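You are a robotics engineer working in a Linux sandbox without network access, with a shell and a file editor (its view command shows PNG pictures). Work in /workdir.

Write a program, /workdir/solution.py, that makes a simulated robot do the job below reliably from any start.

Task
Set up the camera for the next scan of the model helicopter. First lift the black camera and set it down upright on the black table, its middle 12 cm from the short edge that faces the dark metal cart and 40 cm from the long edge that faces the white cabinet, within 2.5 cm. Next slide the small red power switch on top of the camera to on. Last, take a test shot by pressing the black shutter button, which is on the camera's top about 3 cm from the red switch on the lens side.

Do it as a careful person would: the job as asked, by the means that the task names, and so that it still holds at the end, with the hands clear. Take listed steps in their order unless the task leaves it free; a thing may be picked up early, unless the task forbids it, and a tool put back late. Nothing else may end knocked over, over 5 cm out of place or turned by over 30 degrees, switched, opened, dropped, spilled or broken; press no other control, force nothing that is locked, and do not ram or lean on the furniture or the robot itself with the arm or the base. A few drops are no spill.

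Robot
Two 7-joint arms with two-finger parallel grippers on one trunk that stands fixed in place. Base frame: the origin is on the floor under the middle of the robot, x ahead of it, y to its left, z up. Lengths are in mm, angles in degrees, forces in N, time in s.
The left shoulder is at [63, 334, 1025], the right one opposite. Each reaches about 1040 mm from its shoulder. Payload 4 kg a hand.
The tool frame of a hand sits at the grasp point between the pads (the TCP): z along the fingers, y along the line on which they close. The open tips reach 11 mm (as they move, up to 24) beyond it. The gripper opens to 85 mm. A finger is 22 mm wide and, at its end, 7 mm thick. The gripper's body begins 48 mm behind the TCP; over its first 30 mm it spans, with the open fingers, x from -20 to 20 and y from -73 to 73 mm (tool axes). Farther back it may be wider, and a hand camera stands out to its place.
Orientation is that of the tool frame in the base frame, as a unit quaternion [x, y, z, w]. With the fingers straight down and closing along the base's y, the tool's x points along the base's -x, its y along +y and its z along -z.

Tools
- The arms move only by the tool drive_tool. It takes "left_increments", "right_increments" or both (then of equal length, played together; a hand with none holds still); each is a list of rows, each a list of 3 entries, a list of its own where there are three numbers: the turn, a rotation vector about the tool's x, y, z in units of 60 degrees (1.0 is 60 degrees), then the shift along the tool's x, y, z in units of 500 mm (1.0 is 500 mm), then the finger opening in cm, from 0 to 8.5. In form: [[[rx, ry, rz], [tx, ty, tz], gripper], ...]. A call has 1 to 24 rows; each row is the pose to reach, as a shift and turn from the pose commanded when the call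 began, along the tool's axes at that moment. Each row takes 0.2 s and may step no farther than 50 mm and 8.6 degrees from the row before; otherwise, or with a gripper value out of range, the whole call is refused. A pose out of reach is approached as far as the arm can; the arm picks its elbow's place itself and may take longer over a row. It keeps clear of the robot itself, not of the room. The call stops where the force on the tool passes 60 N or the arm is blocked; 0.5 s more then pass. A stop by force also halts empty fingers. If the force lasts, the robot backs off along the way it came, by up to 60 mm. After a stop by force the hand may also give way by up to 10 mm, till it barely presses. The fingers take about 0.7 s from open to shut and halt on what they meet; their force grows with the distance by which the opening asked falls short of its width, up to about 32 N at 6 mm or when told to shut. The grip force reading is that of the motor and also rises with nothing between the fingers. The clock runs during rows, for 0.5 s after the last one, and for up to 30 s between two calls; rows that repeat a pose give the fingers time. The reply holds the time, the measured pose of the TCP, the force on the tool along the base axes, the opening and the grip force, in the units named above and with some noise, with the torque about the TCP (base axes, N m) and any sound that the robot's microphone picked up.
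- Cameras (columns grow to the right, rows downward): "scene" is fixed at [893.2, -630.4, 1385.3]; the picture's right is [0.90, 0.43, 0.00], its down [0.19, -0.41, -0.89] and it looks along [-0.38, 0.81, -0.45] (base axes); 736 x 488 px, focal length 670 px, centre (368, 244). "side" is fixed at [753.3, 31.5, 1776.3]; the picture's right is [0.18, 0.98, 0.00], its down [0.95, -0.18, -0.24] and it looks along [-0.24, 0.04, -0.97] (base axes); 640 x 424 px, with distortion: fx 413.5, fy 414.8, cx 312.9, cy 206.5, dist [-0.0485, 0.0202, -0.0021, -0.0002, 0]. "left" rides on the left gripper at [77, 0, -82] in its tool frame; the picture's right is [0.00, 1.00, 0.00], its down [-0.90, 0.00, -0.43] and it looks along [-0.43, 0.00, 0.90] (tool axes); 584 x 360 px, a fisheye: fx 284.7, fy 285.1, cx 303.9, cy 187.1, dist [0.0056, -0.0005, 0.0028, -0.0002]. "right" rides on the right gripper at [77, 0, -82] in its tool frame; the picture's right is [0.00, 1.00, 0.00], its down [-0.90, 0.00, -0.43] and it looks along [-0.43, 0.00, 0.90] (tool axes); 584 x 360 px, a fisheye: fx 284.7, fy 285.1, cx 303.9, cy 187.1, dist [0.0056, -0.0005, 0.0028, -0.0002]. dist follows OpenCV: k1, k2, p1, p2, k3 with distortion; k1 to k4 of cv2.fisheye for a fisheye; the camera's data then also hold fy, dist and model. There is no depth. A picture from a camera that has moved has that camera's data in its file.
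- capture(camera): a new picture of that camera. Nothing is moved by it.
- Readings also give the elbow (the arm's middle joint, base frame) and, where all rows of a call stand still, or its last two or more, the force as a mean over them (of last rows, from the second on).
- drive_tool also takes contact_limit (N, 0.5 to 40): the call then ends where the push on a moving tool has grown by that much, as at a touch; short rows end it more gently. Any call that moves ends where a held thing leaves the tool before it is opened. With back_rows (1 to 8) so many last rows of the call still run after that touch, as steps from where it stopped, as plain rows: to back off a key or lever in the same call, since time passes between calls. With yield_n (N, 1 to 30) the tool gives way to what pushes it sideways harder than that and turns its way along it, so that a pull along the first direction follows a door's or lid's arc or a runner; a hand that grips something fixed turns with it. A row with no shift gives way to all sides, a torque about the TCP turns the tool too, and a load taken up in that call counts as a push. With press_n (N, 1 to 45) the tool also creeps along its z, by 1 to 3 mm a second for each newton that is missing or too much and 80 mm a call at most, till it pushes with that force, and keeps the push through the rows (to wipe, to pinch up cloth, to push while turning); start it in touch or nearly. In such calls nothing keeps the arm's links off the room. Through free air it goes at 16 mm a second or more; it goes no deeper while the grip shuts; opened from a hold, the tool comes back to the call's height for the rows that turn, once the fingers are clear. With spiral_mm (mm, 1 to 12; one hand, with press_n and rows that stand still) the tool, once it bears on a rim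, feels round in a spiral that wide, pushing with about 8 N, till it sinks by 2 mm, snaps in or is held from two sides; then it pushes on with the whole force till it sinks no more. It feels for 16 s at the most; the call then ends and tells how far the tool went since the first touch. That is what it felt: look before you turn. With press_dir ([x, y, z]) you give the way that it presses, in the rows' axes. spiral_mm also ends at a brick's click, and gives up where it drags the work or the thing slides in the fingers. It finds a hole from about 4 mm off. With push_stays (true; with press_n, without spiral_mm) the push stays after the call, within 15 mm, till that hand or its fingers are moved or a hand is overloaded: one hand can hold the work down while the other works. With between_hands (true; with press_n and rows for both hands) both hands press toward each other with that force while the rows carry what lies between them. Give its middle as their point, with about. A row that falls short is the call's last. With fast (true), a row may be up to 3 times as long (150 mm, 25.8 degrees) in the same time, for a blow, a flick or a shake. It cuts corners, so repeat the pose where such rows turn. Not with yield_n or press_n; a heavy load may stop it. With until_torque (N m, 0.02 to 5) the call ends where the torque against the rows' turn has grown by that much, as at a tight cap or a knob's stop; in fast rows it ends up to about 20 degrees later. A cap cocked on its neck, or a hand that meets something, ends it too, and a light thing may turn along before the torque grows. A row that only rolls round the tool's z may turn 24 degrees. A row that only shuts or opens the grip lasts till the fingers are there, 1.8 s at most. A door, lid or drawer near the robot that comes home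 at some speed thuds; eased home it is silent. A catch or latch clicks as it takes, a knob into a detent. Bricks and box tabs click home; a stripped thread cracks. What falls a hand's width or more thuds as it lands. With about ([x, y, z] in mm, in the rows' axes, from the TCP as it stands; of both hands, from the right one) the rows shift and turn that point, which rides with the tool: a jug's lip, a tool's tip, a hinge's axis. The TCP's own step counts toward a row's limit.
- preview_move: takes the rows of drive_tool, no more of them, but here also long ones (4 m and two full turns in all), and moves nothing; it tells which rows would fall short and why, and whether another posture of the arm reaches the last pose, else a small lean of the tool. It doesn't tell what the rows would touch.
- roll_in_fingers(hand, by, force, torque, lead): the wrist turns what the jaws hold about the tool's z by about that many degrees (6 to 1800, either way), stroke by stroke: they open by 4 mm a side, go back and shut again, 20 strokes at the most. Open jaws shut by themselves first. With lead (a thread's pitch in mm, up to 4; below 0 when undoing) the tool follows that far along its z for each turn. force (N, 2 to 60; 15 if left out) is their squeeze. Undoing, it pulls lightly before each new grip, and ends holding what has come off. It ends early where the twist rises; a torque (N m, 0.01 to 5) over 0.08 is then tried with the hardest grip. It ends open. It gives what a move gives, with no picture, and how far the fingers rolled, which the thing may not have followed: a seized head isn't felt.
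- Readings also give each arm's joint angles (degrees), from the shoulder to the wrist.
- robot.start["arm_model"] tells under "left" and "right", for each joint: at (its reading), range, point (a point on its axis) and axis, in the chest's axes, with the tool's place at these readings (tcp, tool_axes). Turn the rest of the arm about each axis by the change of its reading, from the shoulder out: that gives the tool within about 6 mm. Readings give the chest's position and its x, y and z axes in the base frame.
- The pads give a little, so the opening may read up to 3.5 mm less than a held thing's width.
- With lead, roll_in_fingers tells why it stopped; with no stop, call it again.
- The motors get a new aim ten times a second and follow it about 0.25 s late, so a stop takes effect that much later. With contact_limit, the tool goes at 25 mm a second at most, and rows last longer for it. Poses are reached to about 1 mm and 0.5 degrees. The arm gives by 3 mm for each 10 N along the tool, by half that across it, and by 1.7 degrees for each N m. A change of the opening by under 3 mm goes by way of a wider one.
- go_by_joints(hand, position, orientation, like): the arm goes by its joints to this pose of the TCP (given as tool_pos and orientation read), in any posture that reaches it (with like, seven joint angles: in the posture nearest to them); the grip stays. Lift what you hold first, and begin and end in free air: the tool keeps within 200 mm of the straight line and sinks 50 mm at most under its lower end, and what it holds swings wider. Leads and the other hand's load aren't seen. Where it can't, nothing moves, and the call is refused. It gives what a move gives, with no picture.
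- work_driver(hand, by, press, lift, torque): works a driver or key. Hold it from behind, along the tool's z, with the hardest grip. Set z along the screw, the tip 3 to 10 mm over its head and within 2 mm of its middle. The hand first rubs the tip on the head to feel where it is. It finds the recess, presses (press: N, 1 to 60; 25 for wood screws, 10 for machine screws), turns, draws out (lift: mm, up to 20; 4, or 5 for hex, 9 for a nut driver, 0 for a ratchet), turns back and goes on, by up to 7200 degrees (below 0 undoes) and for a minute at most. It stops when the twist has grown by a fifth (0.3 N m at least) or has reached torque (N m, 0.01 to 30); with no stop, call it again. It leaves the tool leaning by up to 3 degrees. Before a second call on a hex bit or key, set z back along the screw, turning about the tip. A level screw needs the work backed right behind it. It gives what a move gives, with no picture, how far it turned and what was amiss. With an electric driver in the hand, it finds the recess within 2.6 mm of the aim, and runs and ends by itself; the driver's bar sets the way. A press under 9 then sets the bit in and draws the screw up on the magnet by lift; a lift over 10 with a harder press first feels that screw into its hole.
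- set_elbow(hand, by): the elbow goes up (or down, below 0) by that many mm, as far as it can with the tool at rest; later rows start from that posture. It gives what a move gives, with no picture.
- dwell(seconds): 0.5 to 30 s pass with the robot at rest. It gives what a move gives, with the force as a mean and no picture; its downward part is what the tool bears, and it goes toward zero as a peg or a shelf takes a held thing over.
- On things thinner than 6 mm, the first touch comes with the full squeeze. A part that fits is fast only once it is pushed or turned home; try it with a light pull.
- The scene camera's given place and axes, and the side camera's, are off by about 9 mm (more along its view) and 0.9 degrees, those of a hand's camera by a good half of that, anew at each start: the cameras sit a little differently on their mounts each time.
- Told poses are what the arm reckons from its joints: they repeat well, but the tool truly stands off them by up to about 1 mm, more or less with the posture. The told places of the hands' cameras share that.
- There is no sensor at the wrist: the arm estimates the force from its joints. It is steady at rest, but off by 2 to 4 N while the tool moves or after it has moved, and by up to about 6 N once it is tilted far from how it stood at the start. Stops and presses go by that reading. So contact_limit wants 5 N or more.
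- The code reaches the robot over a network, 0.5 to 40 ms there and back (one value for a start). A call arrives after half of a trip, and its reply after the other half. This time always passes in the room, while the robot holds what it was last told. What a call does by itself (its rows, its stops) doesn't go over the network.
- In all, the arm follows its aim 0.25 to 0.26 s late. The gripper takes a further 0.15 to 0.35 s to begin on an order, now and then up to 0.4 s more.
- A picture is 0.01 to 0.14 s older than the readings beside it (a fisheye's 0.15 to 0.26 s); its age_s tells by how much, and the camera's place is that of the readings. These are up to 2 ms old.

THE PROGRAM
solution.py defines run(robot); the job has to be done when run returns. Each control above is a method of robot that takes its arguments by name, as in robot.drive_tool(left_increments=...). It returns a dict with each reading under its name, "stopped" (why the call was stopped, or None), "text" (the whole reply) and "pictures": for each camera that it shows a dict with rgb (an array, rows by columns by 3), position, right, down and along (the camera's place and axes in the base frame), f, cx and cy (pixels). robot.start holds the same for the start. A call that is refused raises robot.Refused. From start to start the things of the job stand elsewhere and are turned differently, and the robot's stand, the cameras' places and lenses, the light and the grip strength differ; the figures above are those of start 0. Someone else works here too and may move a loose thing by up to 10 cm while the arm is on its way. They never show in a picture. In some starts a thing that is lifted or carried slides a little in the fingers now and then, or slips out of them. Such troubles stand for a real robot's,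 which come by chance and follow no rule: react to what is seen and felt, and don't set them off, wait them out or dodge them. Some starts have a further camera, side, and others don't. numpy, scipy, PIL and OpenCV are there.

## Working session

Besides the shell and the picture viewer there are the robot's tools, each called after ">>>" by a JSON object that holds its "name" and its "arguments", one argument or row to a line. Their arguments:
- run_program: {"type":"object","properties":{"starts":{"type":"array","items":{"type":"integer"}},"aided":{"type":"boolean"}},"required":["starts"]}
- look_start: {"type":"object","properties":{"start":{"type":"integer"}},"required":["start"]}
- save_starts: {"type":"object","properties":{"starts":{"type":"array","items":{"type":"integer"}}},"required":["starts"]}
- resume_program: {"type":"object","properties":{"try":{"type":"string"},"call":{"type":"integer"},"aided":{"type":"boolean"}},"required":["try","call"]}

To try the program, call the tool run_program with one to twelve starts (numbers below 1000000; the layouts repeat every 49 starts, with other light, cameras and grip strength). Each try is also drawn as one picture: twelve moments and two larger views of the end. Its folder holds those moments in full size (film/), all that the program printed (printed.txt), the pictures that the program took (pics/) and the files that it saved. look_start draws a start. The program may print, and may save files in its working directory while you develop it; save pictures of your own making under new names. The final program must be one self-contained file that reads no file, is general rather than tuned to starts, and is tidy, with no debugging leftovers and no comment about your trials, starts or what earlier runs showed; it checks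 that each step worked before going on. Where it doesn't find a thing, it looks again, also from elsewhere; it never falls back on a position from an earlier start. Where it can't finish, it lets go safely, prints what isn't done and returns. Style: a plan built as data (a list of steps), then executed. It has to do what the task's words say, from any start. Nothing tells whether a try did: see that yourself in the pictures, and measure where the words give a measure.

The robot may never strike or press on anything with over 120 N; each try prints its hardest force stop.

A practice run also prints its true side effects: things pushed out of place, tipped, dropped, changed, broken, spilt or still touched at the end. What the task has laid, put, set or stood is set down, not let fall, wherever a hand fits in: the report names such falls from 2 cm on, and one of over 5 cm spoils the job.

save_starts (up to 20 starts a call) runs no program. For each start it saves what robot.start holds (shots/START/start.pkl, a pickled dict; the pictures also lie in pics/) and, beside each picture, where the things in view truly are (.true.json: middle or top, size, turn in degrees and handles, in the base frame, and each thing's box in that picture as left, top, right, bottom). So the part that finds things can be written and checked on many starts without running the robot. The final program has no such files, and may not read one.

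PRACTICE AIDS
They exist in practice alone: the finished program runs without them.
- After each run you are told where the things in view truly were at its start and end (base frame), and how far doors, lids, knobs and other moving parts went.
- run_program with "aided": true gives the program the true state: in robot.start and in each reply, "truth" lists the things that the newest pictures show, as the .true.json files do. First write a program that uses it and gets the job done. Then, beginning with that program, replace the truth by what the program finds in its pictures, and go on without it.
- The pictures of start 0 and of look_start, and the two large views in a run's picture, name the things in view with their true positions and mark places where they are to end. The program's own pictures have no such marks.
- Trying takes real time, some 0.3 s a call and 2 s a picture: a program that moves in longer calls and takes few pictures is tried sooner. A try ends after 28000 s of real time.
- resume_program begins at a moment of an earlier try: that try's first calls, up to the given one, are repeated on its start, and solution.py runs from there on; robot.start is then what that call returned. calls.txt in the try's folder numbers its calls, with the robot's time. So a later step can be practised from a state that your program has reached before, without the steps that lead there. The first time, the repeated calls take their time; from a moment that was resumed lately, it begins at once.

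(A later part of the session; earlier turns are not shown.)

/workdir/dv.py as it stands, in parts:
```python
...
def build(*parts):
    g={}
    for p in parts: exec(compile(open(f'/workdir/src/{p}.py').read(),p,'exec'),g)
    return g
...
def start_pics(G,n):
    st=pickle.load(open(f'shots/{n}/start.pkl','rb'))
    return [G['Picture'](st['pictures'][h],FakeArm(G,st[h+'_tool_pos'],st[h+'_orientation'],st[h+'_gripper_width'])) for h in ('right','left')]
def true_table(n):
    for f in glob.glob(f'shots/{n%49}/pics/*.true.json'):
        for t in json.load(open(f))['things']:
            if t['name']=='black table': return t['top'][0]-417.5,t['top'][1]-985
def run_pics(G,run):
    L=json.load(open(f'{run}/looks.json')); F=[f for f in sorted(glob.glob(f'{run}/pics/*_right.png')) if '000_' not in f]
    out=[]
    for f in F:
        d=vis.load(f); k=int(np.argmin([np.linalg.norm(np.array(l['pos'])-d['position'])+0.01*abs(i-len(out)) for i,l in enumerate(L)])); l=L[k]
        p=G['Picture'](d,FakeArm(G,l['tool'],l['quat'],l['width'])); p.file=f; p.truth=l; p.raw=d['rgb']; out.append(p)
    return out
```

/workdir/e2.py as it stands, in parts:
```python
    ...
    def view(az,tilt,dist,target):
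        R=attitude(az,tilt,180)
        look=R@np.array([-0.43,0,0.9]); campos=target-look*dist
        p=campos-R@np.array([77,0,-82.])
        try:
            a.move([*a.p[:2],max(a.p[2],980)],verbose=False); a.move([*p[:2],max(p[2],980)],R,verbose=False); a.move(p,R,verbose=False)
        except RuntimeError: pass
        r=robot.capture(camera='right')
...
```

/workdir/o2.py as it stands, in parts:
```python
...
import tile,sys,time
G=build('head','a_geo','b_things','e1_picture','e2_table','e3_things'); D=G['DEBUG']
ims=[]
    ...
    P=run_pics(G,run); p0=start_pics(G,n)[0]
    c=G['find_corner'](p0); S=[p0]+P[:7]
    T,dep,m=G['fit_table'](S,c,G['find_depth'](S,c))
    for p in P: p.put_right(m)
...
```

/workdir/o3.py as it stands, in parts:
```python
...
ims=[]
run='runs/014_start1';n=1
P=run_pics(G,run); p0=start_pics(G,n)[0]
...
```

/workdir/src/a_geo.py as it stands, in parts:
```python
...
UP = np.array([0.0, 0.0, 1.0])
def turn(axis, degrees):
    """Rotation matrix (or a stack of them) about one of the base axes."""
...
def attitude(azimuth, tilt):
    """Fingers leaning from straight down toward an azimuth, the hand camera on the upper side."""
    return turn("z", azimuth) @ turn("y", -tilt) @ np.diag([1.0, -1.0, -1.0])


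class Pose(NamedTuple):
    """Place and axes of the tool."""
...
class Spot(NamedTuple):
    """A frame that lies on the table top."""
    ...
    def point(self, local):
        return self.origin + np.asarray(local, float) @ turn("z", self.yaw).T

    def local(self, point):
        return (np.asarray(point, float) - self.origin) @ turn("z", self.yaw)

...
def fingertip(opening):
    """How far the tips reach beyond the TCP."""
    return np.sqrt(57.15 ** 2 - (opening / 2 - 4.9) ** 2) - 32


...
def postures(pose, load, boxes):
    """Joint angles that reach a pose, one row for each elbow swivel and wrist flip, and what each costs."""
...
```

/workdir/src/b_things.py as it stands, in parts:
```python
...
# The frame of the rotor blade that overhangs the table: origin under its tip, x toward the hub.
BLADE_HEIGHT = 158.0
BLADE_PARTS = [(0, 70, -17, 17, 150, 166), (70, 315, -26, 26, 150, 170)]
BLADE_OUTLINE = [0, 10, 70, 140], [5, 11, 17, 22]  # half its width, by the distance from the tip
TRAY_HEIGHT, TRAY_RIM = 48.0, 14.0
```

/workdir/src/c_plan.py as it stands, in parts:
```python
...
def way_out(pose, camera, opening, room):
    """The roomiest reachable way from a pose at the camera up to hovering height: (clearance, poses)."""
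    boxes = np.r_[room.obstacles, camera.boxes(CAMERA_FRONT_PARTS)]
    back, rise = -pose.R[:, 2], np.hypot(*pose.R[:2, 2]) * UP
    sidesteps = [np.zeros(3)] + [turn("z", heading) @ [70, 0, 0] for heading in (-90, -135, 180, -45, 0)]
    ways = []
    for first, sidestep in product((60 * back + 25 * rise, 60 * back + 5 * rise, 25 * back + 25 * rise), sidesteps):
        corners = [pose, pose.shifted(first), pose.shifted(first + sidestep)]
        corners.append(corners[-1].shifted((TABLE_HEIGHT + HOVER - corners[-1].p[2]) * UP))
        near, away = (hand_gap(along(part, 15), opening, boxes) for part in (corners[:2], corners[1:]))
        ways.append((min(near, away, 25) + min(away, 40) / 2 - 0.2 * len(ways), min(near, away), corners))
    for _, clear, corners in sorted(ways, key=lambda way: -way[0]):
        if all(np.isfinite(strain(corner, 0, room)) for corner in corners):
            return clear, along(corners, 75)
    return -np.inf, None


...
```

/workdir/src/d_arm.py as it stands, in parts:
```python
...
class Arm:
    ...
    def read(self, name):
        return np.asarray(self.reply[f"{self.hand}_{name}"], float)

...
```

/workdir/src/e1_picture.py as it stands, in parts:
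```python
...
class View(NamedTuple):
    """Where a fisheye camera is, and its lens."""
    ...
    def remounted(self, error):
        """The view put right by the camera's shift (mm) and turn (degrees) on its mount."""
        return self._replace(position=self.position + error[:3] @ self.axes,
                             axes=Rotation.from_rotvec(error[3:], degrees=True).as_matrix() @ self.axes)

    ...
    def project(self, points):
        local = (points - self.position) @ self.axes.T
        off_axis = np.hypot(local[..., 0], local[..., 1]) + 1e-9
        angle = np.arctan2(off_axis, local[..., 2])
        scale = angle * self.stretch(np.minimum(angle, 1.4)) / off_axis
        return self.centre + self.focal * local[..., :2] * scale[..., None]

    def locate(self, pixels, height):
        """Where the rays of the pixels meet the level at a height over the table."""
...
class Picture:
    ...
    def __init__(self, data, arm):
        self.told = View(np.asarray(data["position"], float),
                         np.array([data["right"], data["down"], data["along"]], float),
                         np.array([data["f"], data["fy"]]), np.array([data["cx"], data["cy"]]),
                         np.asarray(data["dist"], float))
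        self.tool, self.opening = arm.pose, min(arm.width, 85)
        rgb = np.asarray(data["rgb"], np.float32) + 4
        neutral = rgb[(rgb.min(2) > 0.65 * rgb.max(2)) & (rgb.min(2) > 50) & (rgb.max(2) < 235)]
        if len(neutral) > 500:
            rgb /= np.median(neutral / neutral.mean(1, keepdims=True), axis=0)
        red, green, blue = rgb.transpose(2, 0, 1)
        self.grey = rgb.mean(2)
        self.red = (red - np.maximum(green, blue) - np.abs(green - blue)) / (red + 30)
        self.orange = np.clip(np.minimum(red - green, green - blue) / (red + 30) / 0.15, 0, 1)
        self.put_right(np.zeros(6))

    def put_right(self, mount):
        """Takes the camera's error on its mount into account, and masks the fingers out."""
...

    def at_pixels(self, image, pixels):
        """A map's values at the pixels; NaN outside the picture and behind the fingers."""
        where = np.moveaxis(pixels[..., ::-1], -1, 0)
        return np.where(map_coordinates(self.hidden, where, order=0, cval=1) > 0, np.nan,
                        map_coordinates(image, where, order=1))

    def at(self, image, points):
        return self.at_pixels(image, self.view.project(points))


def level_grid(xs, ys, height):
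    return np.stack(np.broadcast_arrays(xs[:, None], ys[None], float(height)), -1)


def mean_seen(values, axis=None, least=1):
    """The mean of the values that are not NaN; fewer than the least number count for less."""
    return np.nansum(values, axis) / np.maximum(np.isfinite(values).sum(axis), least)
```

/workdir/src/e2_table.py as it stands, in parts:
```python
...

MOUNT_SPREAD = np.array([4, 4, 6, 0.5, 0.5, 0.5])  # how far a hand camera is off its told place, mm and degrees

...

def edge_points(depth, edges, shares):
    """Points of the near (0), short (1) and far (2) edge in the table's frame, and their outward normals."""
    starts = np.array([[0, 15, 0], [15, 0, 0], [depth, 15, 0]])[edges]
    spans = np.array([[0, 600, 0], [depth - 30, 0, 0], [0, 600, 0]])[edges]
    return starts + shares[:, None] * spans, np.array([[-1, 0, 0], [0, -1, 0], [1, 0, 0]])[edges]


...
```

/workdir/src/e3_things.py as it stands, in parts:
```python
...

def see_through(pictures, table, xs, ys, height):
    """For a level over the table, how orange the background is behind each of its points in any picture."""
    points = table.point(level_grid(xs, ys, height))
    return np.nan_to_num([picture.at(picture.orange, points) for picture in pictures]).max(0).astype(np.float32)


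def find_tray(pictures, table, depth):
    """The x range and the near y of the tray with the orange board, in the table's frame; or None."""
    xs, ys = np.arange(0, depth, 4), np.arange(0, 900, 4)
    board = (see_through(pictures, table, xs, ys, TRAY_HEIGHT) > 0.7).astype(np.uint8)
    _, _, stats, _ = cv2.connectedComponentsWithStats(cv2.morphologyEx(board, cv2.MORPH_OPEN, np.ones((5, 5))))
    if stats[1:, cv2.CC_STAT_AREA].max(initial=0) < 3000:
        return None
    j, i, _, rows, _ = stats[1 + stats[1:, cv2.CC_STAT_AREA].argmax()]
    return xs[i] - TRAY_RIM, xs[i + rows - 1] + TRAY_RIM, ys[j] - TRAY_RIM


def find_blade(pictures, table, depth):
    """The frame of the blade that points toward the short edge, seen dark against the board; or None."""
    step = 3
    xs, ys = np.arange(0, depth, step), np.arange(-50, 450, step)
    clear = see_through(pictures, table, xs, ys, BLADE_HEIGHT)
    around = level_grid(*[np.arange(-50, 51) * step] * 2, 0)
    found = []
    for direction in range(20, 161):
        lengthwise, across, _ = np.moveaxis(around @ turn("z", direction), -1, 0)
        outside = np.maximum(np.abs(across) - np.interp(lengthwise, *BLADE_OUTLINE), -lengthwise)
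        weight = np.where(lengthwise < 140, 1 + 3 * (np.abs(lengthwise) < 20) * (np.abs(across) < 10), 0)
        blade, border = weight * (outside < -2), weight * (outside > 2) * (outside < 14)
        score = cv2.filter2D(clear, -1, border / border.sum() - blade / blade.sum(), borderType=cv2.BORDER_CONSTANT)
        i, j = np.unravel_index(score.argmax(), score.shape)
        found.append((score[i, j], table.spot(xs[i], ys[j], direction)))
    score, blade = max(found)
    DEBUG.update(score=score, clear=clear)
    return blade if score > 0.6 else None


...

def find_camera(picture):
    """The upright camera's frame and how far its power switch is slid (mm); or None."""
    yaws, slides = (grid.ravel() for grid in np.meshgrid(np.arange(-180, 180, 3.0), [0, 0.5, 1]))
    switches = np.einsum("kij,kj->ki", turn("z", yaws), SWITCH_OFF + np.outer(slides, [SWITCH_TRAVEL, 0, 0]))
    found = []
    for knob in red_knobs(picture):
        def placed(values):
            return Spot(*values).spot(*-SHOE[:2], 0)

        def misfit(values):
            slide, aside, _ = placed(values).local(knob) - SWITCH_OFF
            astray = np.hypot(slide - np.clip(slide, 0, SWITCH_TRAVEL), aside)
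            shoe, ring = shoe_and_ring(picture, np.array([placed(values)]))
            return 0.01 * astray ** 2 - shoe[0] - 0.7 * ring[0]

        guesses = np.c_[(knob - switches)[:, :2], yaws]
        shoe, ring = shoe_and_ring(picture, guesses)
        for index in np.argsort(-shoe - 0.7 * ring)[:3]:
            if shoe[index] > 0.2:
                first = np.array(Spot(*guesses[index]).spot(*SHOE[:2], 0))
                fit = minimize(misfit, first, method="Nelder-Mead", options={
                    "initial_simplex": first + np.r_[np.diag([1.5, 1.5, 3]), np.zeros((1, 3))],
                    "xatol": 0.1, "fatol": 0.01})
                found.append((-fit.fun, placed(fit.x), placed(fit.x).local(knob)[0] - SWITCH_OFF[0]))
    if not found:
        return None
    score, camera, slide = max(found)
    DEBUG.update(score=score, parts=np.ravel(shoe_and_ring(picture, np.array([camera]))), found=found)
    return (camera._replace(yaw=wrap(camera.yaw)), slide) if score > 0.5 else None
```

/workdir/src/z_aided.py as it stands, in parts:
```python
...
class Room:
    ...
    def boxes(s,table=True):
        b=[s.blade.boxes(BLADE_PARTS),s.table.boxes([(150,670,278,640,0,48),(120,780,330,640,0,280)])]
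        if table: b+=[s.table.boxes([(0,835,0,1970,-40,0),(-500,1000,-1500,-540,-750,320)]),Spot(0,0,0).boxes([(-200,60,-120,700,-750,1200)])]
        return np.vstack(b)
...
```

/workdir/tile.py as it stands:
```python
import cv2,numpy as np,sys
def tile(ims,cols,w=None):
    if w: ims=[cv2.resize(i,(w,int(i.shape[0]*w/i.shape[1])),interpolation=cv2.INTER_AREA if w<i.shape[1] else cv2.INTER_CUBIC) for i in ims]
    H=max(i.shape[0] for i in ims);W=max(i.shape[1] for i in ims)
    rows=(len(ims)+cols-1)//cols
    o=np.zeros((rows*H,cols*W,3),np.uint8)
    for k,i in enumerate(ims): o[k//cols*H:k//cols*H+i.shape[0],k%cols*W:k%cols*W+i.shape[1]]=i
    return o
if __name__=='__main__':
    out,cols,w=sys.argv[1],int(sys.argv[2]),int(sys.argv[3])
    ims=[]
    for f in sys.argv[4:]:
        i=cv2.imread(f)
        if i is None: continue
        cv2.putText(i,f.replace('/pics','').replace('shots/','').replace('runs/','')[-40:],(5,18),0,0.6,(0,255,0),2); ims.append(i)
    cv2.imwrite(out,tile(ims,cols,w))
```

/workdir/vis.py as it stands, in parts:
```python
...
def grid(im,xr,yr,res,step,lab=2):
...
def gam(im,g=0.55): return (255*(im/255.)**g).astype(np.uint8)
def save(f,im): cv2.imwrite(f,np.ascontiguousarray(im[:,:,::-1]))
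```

View /workdir/v/a.png

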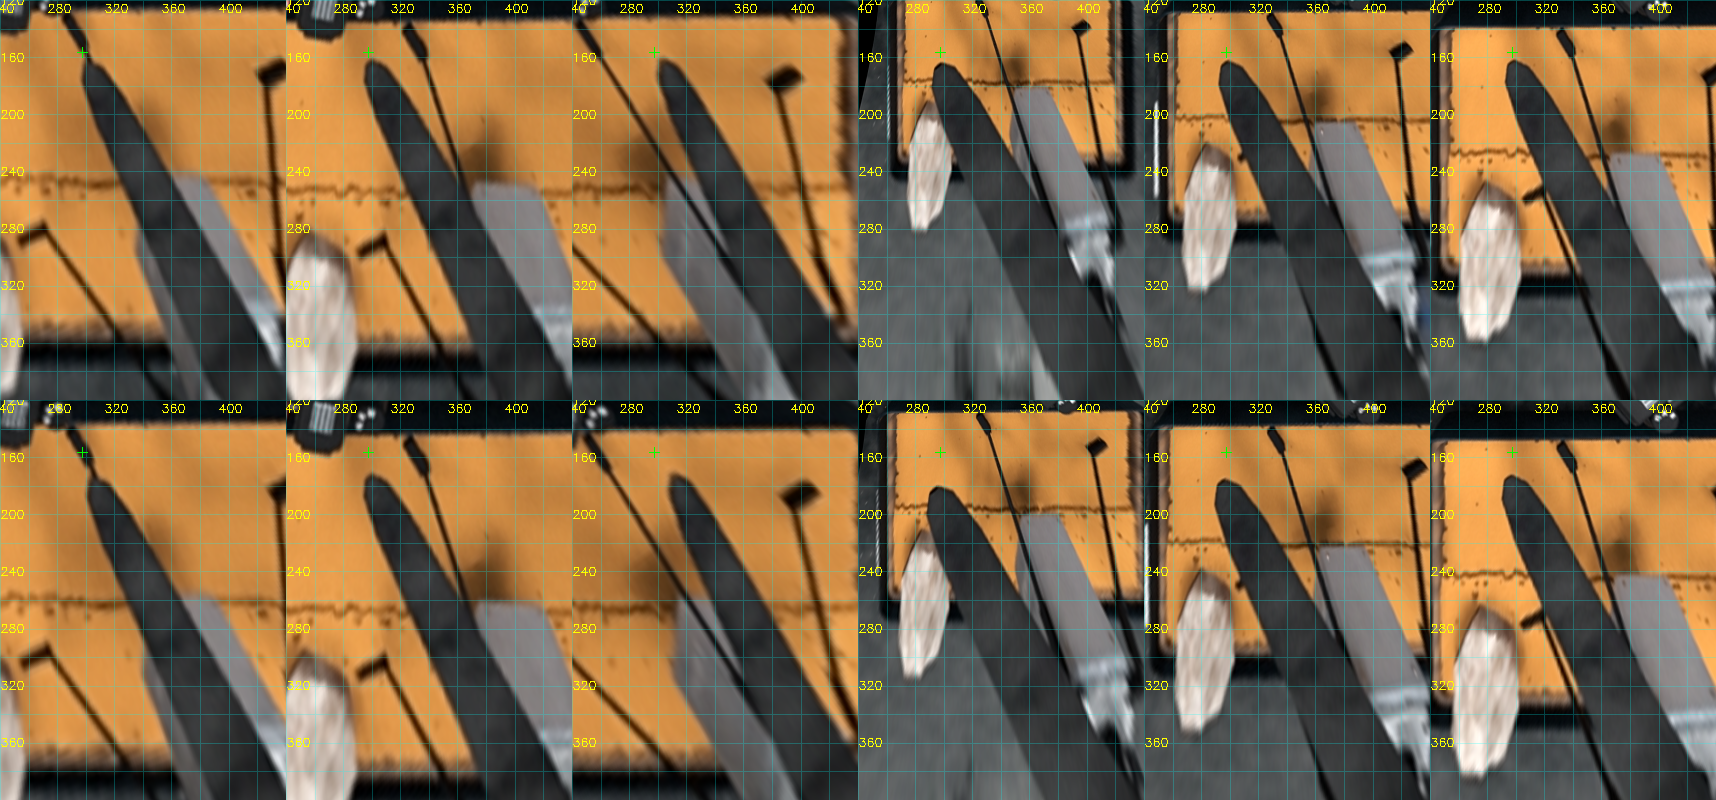

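```bash
cd /workdir; python3 - <<'E'
s=open('src/e1_picture.py').read()
s=s.replace('''        self.orange = np.clip(np.minimum(red - green, green - blue) / (red + 30) / 0.15, 0, 1)
''','''        orange = np.minimum(red - green, green - blue)
        board = orange[orange > 0.13 * (red + 30)]
        self.orange = np.clip(orange / (0.85 * np.median(board) if len(board) > 2000 else 50), 0, 1)
''')
open('src/e1_picture.py','w').write(s)
E
cat > o4.py <<'E'
from dv import *
import tile,sys,time
G=build('head','a_geo','b_things','e1_picture','e2_table','e3_things'); D=G['DEBUG']
for run,n,idx in (('runs/014_start1',1,(4,5,10,13,17)),('runs/014_start16',16,(3,4,5,18,21,25))):
    P=run_pics(G,run); p0=start_pics(G,n)[0]
    c=G['find_corner'](p0); S=[p0]+P[:7]
    T,dep,m=G['fit_table'](S,c,G['find_depth'](S,c))
    for p in P: p.put_right(m)
    for h in (158,162,166,170):
        out=[]
        for i in idx:
            xs=np.arange(280,318,0.5); ys=np.arange(138,200,0.5)
            o=G['see_through']([P[i]],T,xs,ys,h)<0.5
            n_,lab=cv2.connectedComponents(o.astype(np.uint8)); l=lab[np.searchsorted(xs,308),np.searchsorted(ys,178)]
            I,J=np.nonzero(lab==l); pts=np.c_[xs[I],ys[J]]; d=pts@[np.cos(1.1),np.sin(1.1)]
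            out.append(pts[d<d.min()+3].mean(0))
        print(h,np.array(out).ravel())
    print([T.local(P[i].view.position).round() for i in idx])
    for h in (158,162,166,170):
        G['BLADE_HEIGHT']=h; b=G['find_blade'](P[3:6],T,dep); print(h,T.local(b.origin),round(b.yaw),D['score'],G['find_tray'](P[3:6],T,dep))
E
python3 o4.py
```

```text
158 [299.  164.2 304.3 164.5 297.1 166.2 297.3 165.  297.6 164.3]
162 [299.1 159.1 300.4 159.2 298.5 158.  298.7 158.6 298.6 159.1]
166 [299.2 154.1 296.4 154.  300.  149.5 299.7 152.1 299.6 153.7]
170 [299.3 148.8 292.4 148.8 301.4 141.3 300.9 145.7 300.6 148.4]
[array([ 302., -112.,  374.]), array([  98., -108.,  365.]), array([317.,  43., 217.]), array([322.,  27., 242.]), array([325.,  15., 269.])]
158 [303. 166.   0.] 64 0.8885827 (np.float64(154.0), np.float64(642.0), np.float64(246.0))
162 [300. 160.   0.] 64 0.91826665 (np.float64(154.0), np.float64(642.0), np.float64(246.0))
166 [300. 157.   0.] 64 0.86375177 (np.float64(154.0), np.float64(642.0), np.float64(246.0))
170 [300. 157.   0.] 64 0.75051105 (np.float64(154.0), np.float64(642.0), np.float64(246.0))
158 [290.3 138.7 298.7 162.7 303.9 164.4 296.9 163.5 298.9 162.  297.  163.2]
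162 [291.8 138.7 298.8 157.6 300.  159.2 299.1 156.3 298.8 156.5 299.  157.2]
166 [293.4 138.7 298.9 152.6 296.2 154.1 301.4 149.  298.8 151.  301.  151.1]
170 [294.9 138.7 299.  147.5 292.3 148.8 303.7 141.6 298.9 145.5 303.  145.2]
[array([ 206., -135.,  377.]), array([ 304., -116.,  378.]), array([ 100., -112.,  370.]), array([342.,  12., 240.]), array([299.,  14., 265.]), array([355., -13., 274.])]
158 [303. 166.   0.] 64 0.87790936 (np.float64(154.0), np.float64(642.0), np.float64(246.0))
162 [300. 160.   0.] 64 0.89921206 (np.float64(154.0), np.float64(642.0), np.float64(246.0))
166 [300. 157.   0.] 64 0.8408411 (np.float64(154.0), np.float64(642.0), np.float64(246.0))
170 [297. 154.   0.] 61 0.73266923 (np.float64(154.0), np.float64(642.0), np.float64(246.0))
```

```bash
cd /workdir; cat > o5.py <<'E'
from dv import *
import tile,sys,time
G=build('head','a_geo','b_things','e1_picture','e2_table','e3_things'); D=G['DEBUG']
run,n='runs/014_start1',1
P=run_pics(G,run); p0=start_pics(G,n)[0]
c=G['find_corner'](p0); S=[p0]+P[:7]
T,dep,m=G['fit_table'](S,c,G['find_depth'](S,c))
for p in P: p.put_right(m)
ims=[]
for h in (0,20,30,40):
    row=[]
    for i in (0,6,7,9,4,13):
        p=P[i]; xs=np.arange(130,330,0.7); ys=np.arange(230,340,0.7)
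        px=p.view.project(T.point(G['level_grid'](xs,ys,h))).astype(np.float32).transpose(1,0,2)
        im=vis.gam(cv2.remap(p.raw,np.ascontiguousarray(px[...,0]),np.ascontiguousarray(px[...,1]),cv2.INTER_CUBIC),0.5)
        ims.append(vis.grid(im,(130,330),(230,340),0.7,10,2))
print([T.local(P[i].view.position).round() for i in (0,6,7,9,4,13)])
vis.save('v/a.png',tile.tile(ims,6))
E
python3 o5.py
```

```text
[array([ 93.,  14., 374.]), array([172.,  82., 376.]), array([118., 152., 344.]), array([117., 152., 236.]), array([ 302., -112.,  374.]), array([322.,  27., 242.])]
```

View /workdir/v/a.png

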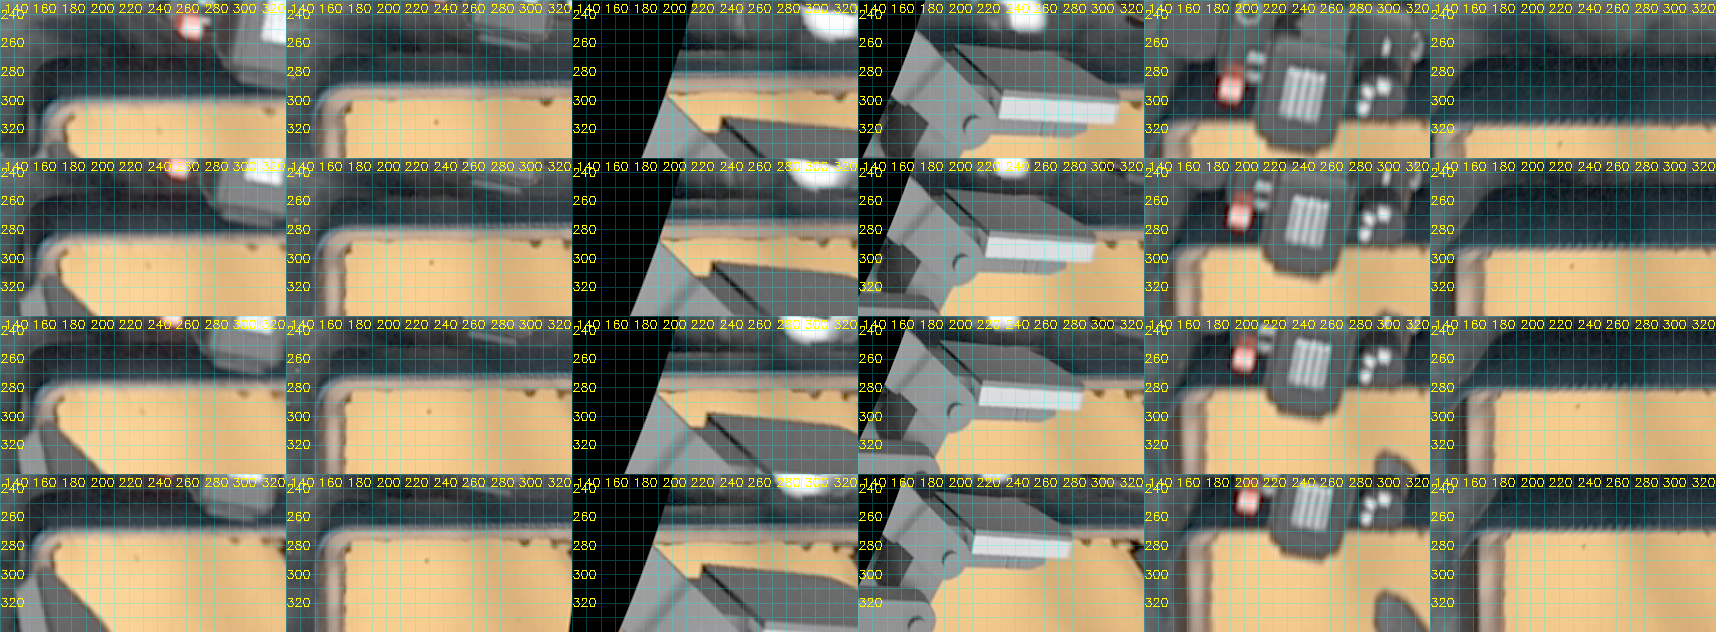

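```bash
cd /workdir; python3 - <<'E'
s=open('src/b_things.py').read()
s=s.replace('BLADE_HEIGHT = 158.0','BLADE_HEIGHT = 162.0').replace('[(0, 70, -17, 17, 150, 166), (70, 315, -26, 26, 150, 170)]','[(0, 70, -17, 17, 154, 169), (70, 315, -25, 25, 151, 173)]')
s=s.replace('TRAY_HEIGHT, TRAY_RIM = 48.0, 14.0','BLADE_LENGTH = 315.0\nBOARD_HEIGHT, TRAY_HEIGHT, TRAY_RIM = 31.0, 44.0, 17.0')
open('src/b_things.py','w').write(s)
s=open('src/e3_things.py').read()
s=s.replace('xs, ys, TRAY_HEIGHT) > 0.7','xs, ys, BOARD_HEIGHT) > 0.6')
open('src/e3_things.py','w').write(s)
E
cat > cv.py <<'E'
from dv import *
import itertools
G=build('head','a_geo','b_things','e1_picture','e2_table'); globals().update({k:G[k] for k in 'Spot Pose attitude View postures edge_points UP hand_spheres'.split()})
T=Spot(400,-100,0)
def view(place,az,tilt):
    R=attitude(az,tilt); p=T.point(place)
    ax=np.array([[0,1,0],[-.9,0,-.436],[-.436,0,.9]])@R.T
    return View(p+R@[77,0,-82],ax,np.array([285.,285]),np.array([292.,180]),np.zeros(4)),Pose(p,R)
def info(v):
    V,P=view(*v); edges,sh=np.repeat(np.arange(3),60),np.tile(np.linspace(0,1,60),3)
    pts,out=edge_points(835,edges,sh); px=V.project(T.point(pts)); t=V.project(T.point(pts+np.cross(UP,out)))-px; t/=np.linalg.norm(t,axis=1)[:,None]; n=t[:,::-1]*[-1,1]
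    ok=(((pts-T.local(V.position))*out).sum(1)>0)&(px[:,0]>25)&(px[:,0]<560)&(px[:,1]>8)&(px[:,1]<350)&~((px[:,1]>230)&(abs(abs(px[:,0]-292)-150)<70))&~((edges==2)&(pts[:,1]>350))
    def f(x): return (V.remounted(x[4:10]).project(Spot(400+x[0],-100+x[1],x[2]).point(edge_points(835+x[3],edges,sh)[0]))*n).sum(1)[ok]+x[10]
    J=np.array([(f(e*1e-3)-f(e*0))/1e-3 for e in np.eye(11)]).T
    return J
target=view((400,60,120),58,68)[0]; tp=T.point([400,110,91]); tpx=target.project(tp)
Jt=np.array([(target.remounted(e*1e-3).locate(tpx,91)-tp)/1e-3 for e in np.eye(6)]).T
def quality(vs):
    Js=[I[v] for v in vs]; J=np.vstack(Js)[:,:10]; w=0.16/0.49
    H=w*J.T@J+np.diag(np.r_[np.zeros(4)+1e-6,1/G['MOUNT_SPREAD']**2]); K=np.linalg.solve(H,w*J.T); C=np.zeros((10,10)); k=0
    for j in Js:
        A=K[:,k:k+len(j)]; k+=len(j); B=A@j[:,4:10]*[.4,.4,.4,.04,.04,.04]; C+=B@B.T+0.2**2*A@A.T
    b=K@np.ones(len(J))*0.25; C+=np.outer(b,b); Hi=np.linalg.inv(H); C+=Hi@np.diag(np.r_[np.zeros(4),1/G['MOUNT_SPREAD']**2])@Hi
    return np.sqrt(np.trace(Jt@C[4:,4:]@Jt.T))
B=[((220,-80,270),70,70),((330,-70,270),55,68),((130,-60,265),55,72)]
old=[((150,70,290),-135,0),((120,70,270),-45,10),((90,50,270),45,0),((130,70,270),20,20)]
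cands=[((x,y,z),az,t) for x in (40,130,250,380) for y in (40,120) for z in (270,400) for az in (150,120,90,45,0,-45,-80) for t in (0,25,50,70)]
box=T.boxes([(0,835,0,1970,-40,0),(0,835,250,700,0,290)])
def feas(v):
    for c in ((350,-150),(450,-50),(350,-50),(450,-150)):
        t=Spot(*c,0); P=Pose(t.point(v[0]),attitude(v[1],v[2])); bx=np.r_[t.boxes([(0,835,0,1970,-40,0),(0,835,300,700,0,290),(-500,1000,-1500,-540,-750,320)]),Spot(0,0,0).boxes([(-200,60,-120,700,-750,1200)])]
        if postures(P,0,bx)[1][:31].min()>0.9 or G['hand_gap']([P],85,bx)<60: return False
    return True
cands=[v for v in cands if feas(v)]; print(len(cands))
I={v:info(v) for v in cands+B+old}
print('old',quality(old+B))
for k in (3,4):
    cur=[cands[i] for i in np.random.RandomState(k).choice(len(cands),k)]
    for it in range(3):
        for i in range(k):
            sc=sorted((quality(cur[:i]+[v]+cur[i+1:]+B),v) for v in cands); cur[i]=sc[0][1]
    print(k,sc[0][0],cur)
import pickle
for s in ([((130,120,300),150,0),((130,70,270),20,20),((330,80,280),45,45)],[((130,120,300),150,0),((130,70,270),-45,20),((250,80,280),10,50)]):
    I.update({v:info(v) for v in s}); print(quality(s+B),[feas(v) for v in s],s)
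E
python3 cv.py
```

```text
173
old 4.163467832175397
3 2.435201867262979 [((40, 40, 400), -45, 25), ((130, 40, 270), 120, 0), ((250, 120, 270), 45, 70)]
4 2.0620640623954967 [((40, 120, 270), -80, 0), ((130, 40, 270), 120, 0), ((40, 120, 270), -80, 0), ((250, 40, 270), 90, 50)]
5.375728062146072 [False, True, True] [((130, 120, 300), 150, 0), ((130, 70, 270), 20, 20), ((330, 80, 280), 45, 45)]
6.141504255718912 [False, True, True] [((130, 120, 300), 150, 0), ((130, 70, 270), -45, 20), ((250, 80, 280), 10, 50)]
```

```bash
cd /workdir; cat > cv2_.py <<'E'
exec(open('cv.py').read().split("print('old'")[0])
LM=[T.point([x,y,111]) for x,y in ((80,70),(160,130),(280,110))]
def lm(v,L):
    V=view(*v)[0]; px=V.project(L)
    if not (25<px[0]<560 and 15<px[1]<345) or (px[1]>230 and abs(abs(px[0]-292)-150)<70): return np.zeros((0,13))
    Jm=np.array([(V.remounted(e*1e-3).locate(px,111)-L)[:2]/1e-3 for e in np.eye(6)]).T
    return np.c_[np.zeros((2,4)),Jm,np.zeros(2),-np.eye(2)]
LMI={}
def q2(vs,use=True,wl=1/0.5**2):
    out=[]
    for li,L in enumerate(LM if use else LM[:1]):
        Js=[];W=[];N=[];Bi=[]
        for v in vs:
            if v not in I: I[v]=info(v)
            if (v,li) not in LMI: LMI[v,li]=lm(v,L)
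            a=np.c_[I[v],np.zeros((len(I[v]),2))]; b=LMI[v,li] if use else np.zeros((0,13))
            Js.append(np.delete(np.r_[a,b],10,1)); W+=[0.33/4]*len(a)+[wl]*len(b); N+=[.2]*len(a)+[.3]*len(b); Bi+=[.25]*len(a)+[0]*len(b)
        J=np.vstack(Js); W=np.array(W); pr=np.diag(np.r_[np.zeros(4)+1e-6,1/G['MOUNT_SPREAD']**2,1e-6,1e-6])
        H=J.T@(W[:,None]*J)+pr; K=np.linalg.solve(H,J.T*W); C=(K*np.array(N)**2)@K.T; k=0
        for j in Js:
            B_=K[:,k:k+len(j)]@j[:,4:10]*[.4,.4,.4,.04,.04,.04]; k+=len(j); C+=B_@B_.T
        b=K@Bi; C+=np.outer(b,b); Hi=np.linalg.inv(H); C+=Hi@pr@Hi
        out.append(np.trace(Jt@C[4:10,4:10]@Jt.T))
    return np.sqrt(np.mean(out))
print('old',q2(old+B,False),q2(old+B))
for k in (3,):
  for seed in (0,1):
    cur=[cands[i] for i in np.random.RandomState(seed).choice(len(cands),k)]
    for it in range(2):
        for i in range(k):
            sc=sorted((q2(cur[:i]+[v]+cur[i+1:]+B),v) for v in cands); cur[i]=sc[0][1]
    print(k,sc[0][0],q2(cur+B,False),cur)
E
python3 cv2_.py
```

```text
173
old 6.125447330803897 3.2367269212516683
3 2.179519377598939 8.158361916689156 [((40, 120, 270), 150, 25), ((250, 120, 270), 0, 25), ((40, 40, 270), 0, 0)]
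3 2.1760801716518228 8.269209167006775 [((130, 120, 270), 45, 25), ((130, 40, 400), -45, 50), ((40, 120, 270), 150, 0)]
```

```bash
cd /workdir; cat > o6.py <<'E'
from dv import *
import tile,sys,time
G=build('head','a_geo','b_things','e1_picture','e2_table','e3_things'); D=G['DEBUG']
ims=[]
for run,n in (('runs/014_start1',1),('runs/014_start16',16)):
    P=run_pics(G,run); p0=start_pics(G,n)[0]
    c=G['find_corner'](p0); S=[p0]+P[:7]
    T,dep,m=G['fit_table'](S,c,G['find_depth'](S,c))
    for p in P: p.put_right(m)
    print([p.opening for p in P[:7]])
    g=np.median([np.hypot(cv2.Sobel(np.log(p.grey),cv2.CV_32F,1,0),cv2.Sobel(np.log(p.grey),cv2.CV_32F,0,1)) for p in P[:7]],0)
    for img in (np.clip(g*90,0,255).astype(np.uint8)[...,None].repeat(3,2),vis.gam(P[0].raw,.7),vis.gam(P[4].raw,.7)):
        row=[]
        for s in (-1,1):
            p=P[0]; c0=p.view.project(p.tool.p+p.tool.R@[0,s*46,-7]).astype(int); x0,y0=c0[0]-45,c0[1]-50
            im=cv2.resize(np.ascontiguousarray(np.pad(img,((0,60),(0,0),(0,0)))[y0:y0+100,x0:x0+90]),None,fx=3.5,fy=3.5,interpolation=cv2.INTER_CUBIC)
            for x in (-11,11):
              for y in (42.6,49.6):
                for z in (11,-26.5):
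                    q=(p.view.project(p.tool.p+p.tool.R@[x,s*y,z])-[x0,y0]+.5)*3.5; cv2.circle(im,q.astype(int).tolist(),2,(0,255,0) if x>0 else (255,0,0),-1)
            ims.append(im)
vis.save('v/a.png',tile.tile(ims,6))
E
python3 o6.py
```

```text
[85, 85, 85, 85, 85, 85, 85]
[85, 85, 85, 85, 85, 85, 85]
```

View /workdir/v/a.png

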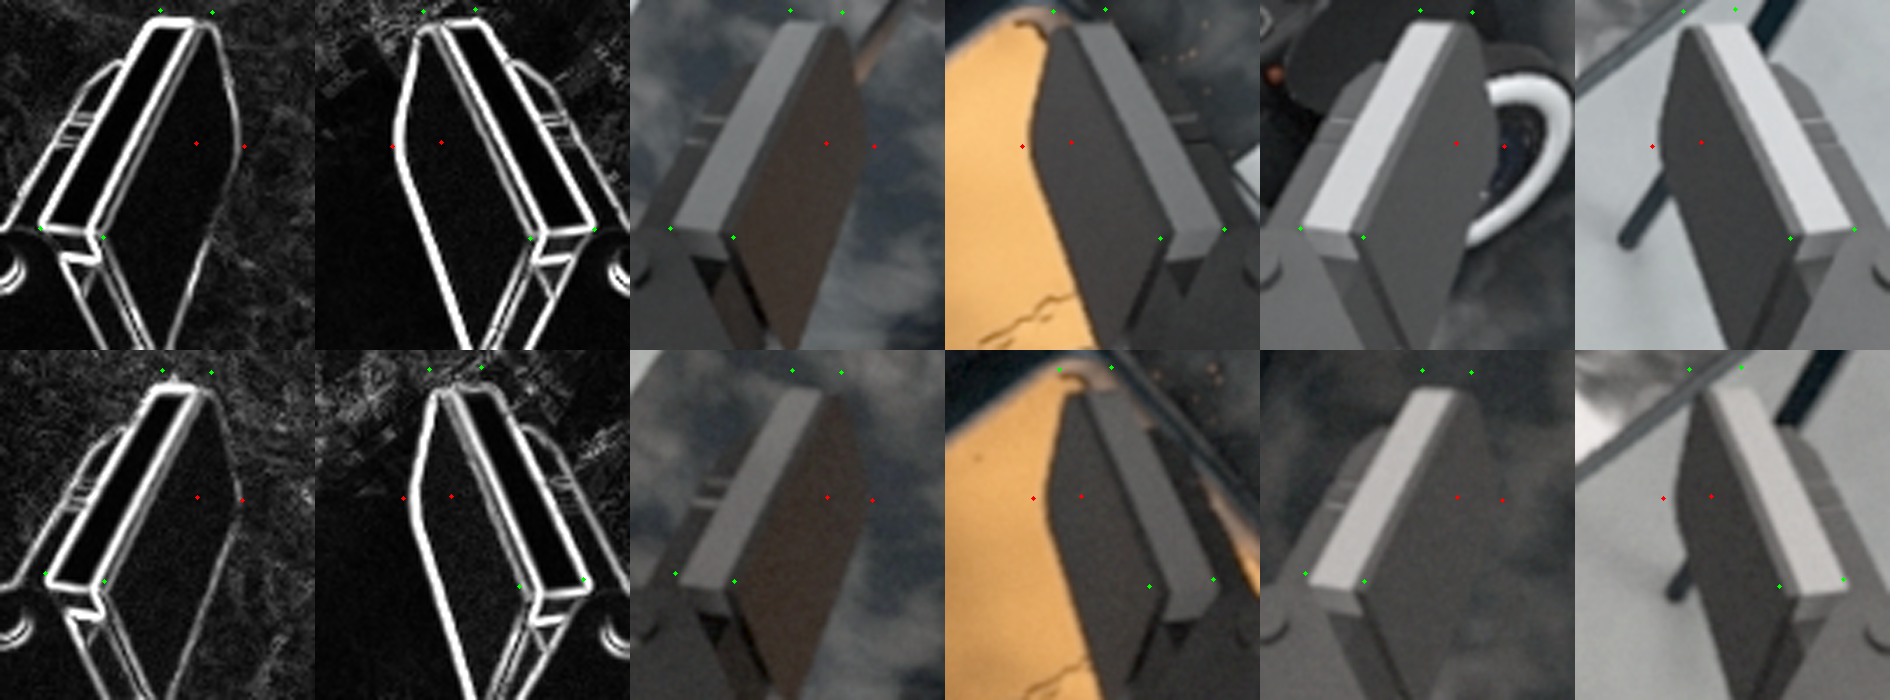

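```bash
cd /workdir; python3 - <<'E'
s=open('src/e2_table.py').read()
i=s.index('def edge_points')
s=s[:i]+'''def outline(picture, table, depth):
    """Lines between dark and light: points, the lines' directions, the ways to the light side, and kinds.

    Kinds 0 to 2 are the table's near, short and far edge; 3 is the rim of the finger pads' light upper faces.
    """
    x, y, z = np.eye(3)
    frame, tool = turn("z", table.yaw), picture.tool
    lines = [(table.point(start), frame @ span, frame @ light, 60, kind) for kind, (start, span, light) in enumerate(
        [(15 * y, 600 * y, -x), (15 * x, (depth - 30) * x, -y), (depth * x + 15 * y, 600 * y, x)])]
    length, width = PAD_FACE
    for out in (y, -y):
        corner = PAD_CORNER[0] * x + (picture.opening / 2 + PAD_CORNER[1]) * out + (fingertip(picture.opening) + PAD_CORNER[2]) * z
        lines += [(tool.p + tool.R @ (corner + start), tool.R @ span, tool.R @ light, count, 3)
                  for start, span, light, count in [
                      (3 * z, (length - 6) * z, out, 5), (3 * z + width * out, (length - 6) * z, -out, 5),
                      (2 * out, (width - 4) * out, z, 3), (2 * out + length * z, (width - 4) * out, -z, 3)]]
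    starts, spans, lights, counts, kinds = zip(*lines)
    starts, spans, lights, kinds = (np.repeat(values, counts, axis=0) for values in (starts, spans, lights, kinds))
    shares = np.concatenate([np.linspace(0, 1, count) for count in counts])[:, None]
    return starts + shares * spans, spans / np.linalg.norm(spans, axis=1, keepdims=True), lights, kinds


def trace_outline(picture, table, depth, reach):
    """Where the outline shows, within reach (pixels) of where it should: which points, their pixels, the normals."""
    points, directions, lights, kinds = outline(picture, table, depth)
    pixels, ahead, aside = (picture.view.project(points + shift) for shift in (0, directions, lights))
    tangents = (ahead - pixels) / np.linalg.norm(ahead - pixels, axis=1, keepdims=True)
    normals = tangents[:, ::-1] * [-1, 1]
    normals *= np.sign(((aside - pixels) * normals).sum(1, keepdims=True))
    offsets = np.arange(-reach - 4, reach + 4.1, 0.5)
    lines = pixels[:, None] + offsets[:, None] * normals[:, None]
    grey = np.mean([sample(picture.grey, lines + side * tangents[:, None]) for side in (-1.5, 0, 1.5)], 0)
    slope = np.nan_to_num(gaussian_filter1d(grey, 2, axis=1, order=1))
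    rows, peaks = np.arange(len(points)), slope[:, 8:-8].argmax(1) + 8
    before, top, after = (slope[rows, peaks + k] for k in (-1, 0, 1))
    shift = offsets[peaks] + 0.25 * (before - after) / np.minimum(before - 2 * top + after, -1e-6)
    contrast = grey[rows, peaks + 7] / grey[rows, peaks - 7]
    from_above = ((points - picture.view.position) * lights).sum(1) > 0
    in_sight = from_above & (sample(picture.hidden, lines) == 0).all(1)
    found = np.where(kinds < 3, in_sight & (contrast > 1.7), (reach < 15) & (contrast > 1.3))
    found &= top > np.maximum(before, after)
    return found, (pixels + shift[:, None] * normals)[found], normals[found], kinds[found]


def fit_table(pictures, table, depth):
    """Fits the table's frame, its depth and the camera's error on its mount to all the pictures; or None."""
    def misses(values):
        return np.concatenate([
            ((picture.told.remounted(values[4:]).project(outline(picture, Spot(*values[:3]), values[3])[0][found])
              - pixels) * normals).sum(1) for picture, (found, pixels, normals, _) in zip(pictures, traces)])

    def residuals(values, scale):
        miss = misses(values) / scale
        return np.r_[0.4 * np.sign(miss) * np.sqrt(np.log1p(miss ** 2)), values[4:] / MOUNT_SPREAD]

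    values = np.r_[table, depth, np.zeros(6)]
    for reach, scale in ((20, 4), (8, 1), (14, 3), (6, 1.5), (3, 0.7)):
        traces = [trace_outline(picture, Spot(*values[:3]), values[3], reach) for picture in pictures]
        values = least_squares(residuals, values, args=(scale,), max_nfev=20).x
        for picture in pictures:
            picture.put_right(values[4:])
    fitting = np.concatenate([kinds for *_, kinds in traces])[np.abs(misses(values)) < 1.2]
    DEBUG.update(misses=misses(values), traces=traces, counts=np.bincount(fitting, minlength=4))
    if np.bincount(fitting, minlength=4).min() < 20 or np.abs(values[4:] / MOUNT_SPREAD).max() > 4:
        return None
    return Spot(*values[:3]), values[3], values[4:]
PAD_CORNER, PAD_FACE = np.array([11.0, 1.2, -37.5]), np.array([35.0, 6.35])
DEBUG={}
'''
s=s.replace("((20, 4), (8, 1), (14, 3), (6, 1.5), (3, 0.7))","((20, 4), (12, 3), (6, 1.5), (3, 0.7))")
open('src/e2_table.py','w').write(s)
s=open('src/e1_picture.py').read()
i=s.index('    def at_pixels'); j=s.index('def level_grid')
s=s[:i]+'''    def at(self, image, points):
        """A map's values where the points show; NaN outside the picture and behind the fingers."""
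        pixels = self.view.project(points)
        return np.where(sample(self.hidden, pixels) == 0, sample(image, pixels), np.nan)


def sample(image, pixels):
    return map_coordinates(image, np.moveaxis(pixels[..., ::-1], -1, 0), order=1, cval=np.nan)


'''+s[j:]
s=s.replace("arm.pose, min(arm.width, 85)","arm.pose, arm.width")
open('src/e1_picture.py','w').write(s)
E
cat > o2.py <<'E'
from dv import *
import tile,sys,time
G=build('head','a_geo','b_things','e1_picture','e2_table','e3_things'); D=G['DEBUG']
NS=int(os.environ.get('NS',7))
for run in sys.argv[1:]:
    n=int(run.split('start')[1].strip('/'))
    P=run_pics(G,run); p0=start_pics(G,n)[0]
    c=G['find_corner'](p0); S=[p0]+P[:NS]; t=time.time()
    T,dep,m=G['fit_table'](S,c,G['find_depth'](S,c))
    kinds=np.concatenate([t_[3] for t_ in D['traces']])
    print(run,np.array(T)-[*true_table(n),0],round(dep,1),m.round(2).tolist(),D['counts'],[np.median(np.abs(D['misses'][kinds==k])).round(2) for k in range(4)],round(time.time()-t,1))
    for p in P: p.put_right(m)
    E=[]
    for i,p in enumerate(P):
        D.clear(); r=G['find_camera'](p); tr=p.truth
        if r and tr['camera']:
            c=G['Spot'](*tr['camera']); e=c.local(r[0].point(G['BUTTON']))-G['BUTTON']
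            E.append([*e[:2],G['wrap'](r[0].yaw-c.yaw),r[1]-(tr['switch'] or 0)])
        else: E.append([np.nan]*4)
    print(np.array(E).T)
E
python3 o2.py runs/014_start1 runs/014_start16
```

```text
runs/014_start1 [ 0.8  1.  -0. ] 834.0 [0.7, -0.38, -3.15, 0.06, 0.3, -0.1] [276 129 145 140] [np.float64(0.11), np.float64(0.15), np.float64(0.08), np.float64(0.95)] 1.0
[[-0.5 -0.4  nan -0.3 -0.5  0.4  0.3  0.5  0.5  0.7  0.2  0.4  0.3  0.5 -0.1  0.5  0.7  0.6  0.4  0.2]
 [ 1.2  0.8  nan  0.1  0.5 -0.   0.6  0.7  0.9  1.3  0.3  1.3  0.4  0.7  0.6  1.6  1.5  1.6  1.5  0.8]
 [-0.4 -0.2  nan -1.1 -0.8  0.   0.2  0.4  0.4  1.1  0.4  2.   0.4  0.7 -0.1  1.   0.7  0.8  0.8  0.4]
 [-0.8 -0.7  nan -0.5 -0.5 -0.2 -0.7 -0.6 -0.8 -0.5 -0.3 -0.8 -0.5 -0.5  0.  -0.4 -0.7 -0.7 -0.5 -0.5]]
runs/014_start16 [ 0.1  0.6 -0.1] 828.4 [4.4, -2.53, -7.47, 0.19, 0.16, 0.07] [263  87 148 140] [np.float64(0.19), np.float64(0.19), np.float64(0.21), np.float64(0.92)] 1.1
[[-0.5 -0.  -0.1  nan  nan -0.1 -0.2 -0.7 -0.5 -0.5  0.  -0.1  0.2 -0.1 -1.  -0.9 -0.7 -0.5 -0.6 -0.6 -1.2 -0.8 -0.9 -0.4 -0.4 -0.1 -0.1 -0.9]
 [ 0.4  0.2  0.5  nan  nan  1.1  0.2  0.2  0.8  1.2  0.2 -0.5 -0.3 -0.1 -0.4 -1.1 -0.6 -1.2 -1.1 -0.7 -1.2 -0.8 -1.4 -0.8 -0.7 -0.8 -1.  -0.9]
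 [ 0.2  0.7  0.3  nan  nan  1.4  0.6  0.1  0.6  0.4 -0.   0.   0.3  0.3  0.6  0.8  1.4  1.2  0.9  1.   0.   0.8  0.4  1.   0.5  1.2  1.2  0.4]
 [ 0.1 -0.5  0.6  nan  nan -0.4 -0.3  0.4 -0.   0.2  0.2 -0.5 -0.4 -0.4 -0.3 -0.5 -0.6 -0.4 -0.4 -0.6 -0.1 -0.2  0.2 -0.4 -0.3 -0.6 -0.7 -0.1]]
```

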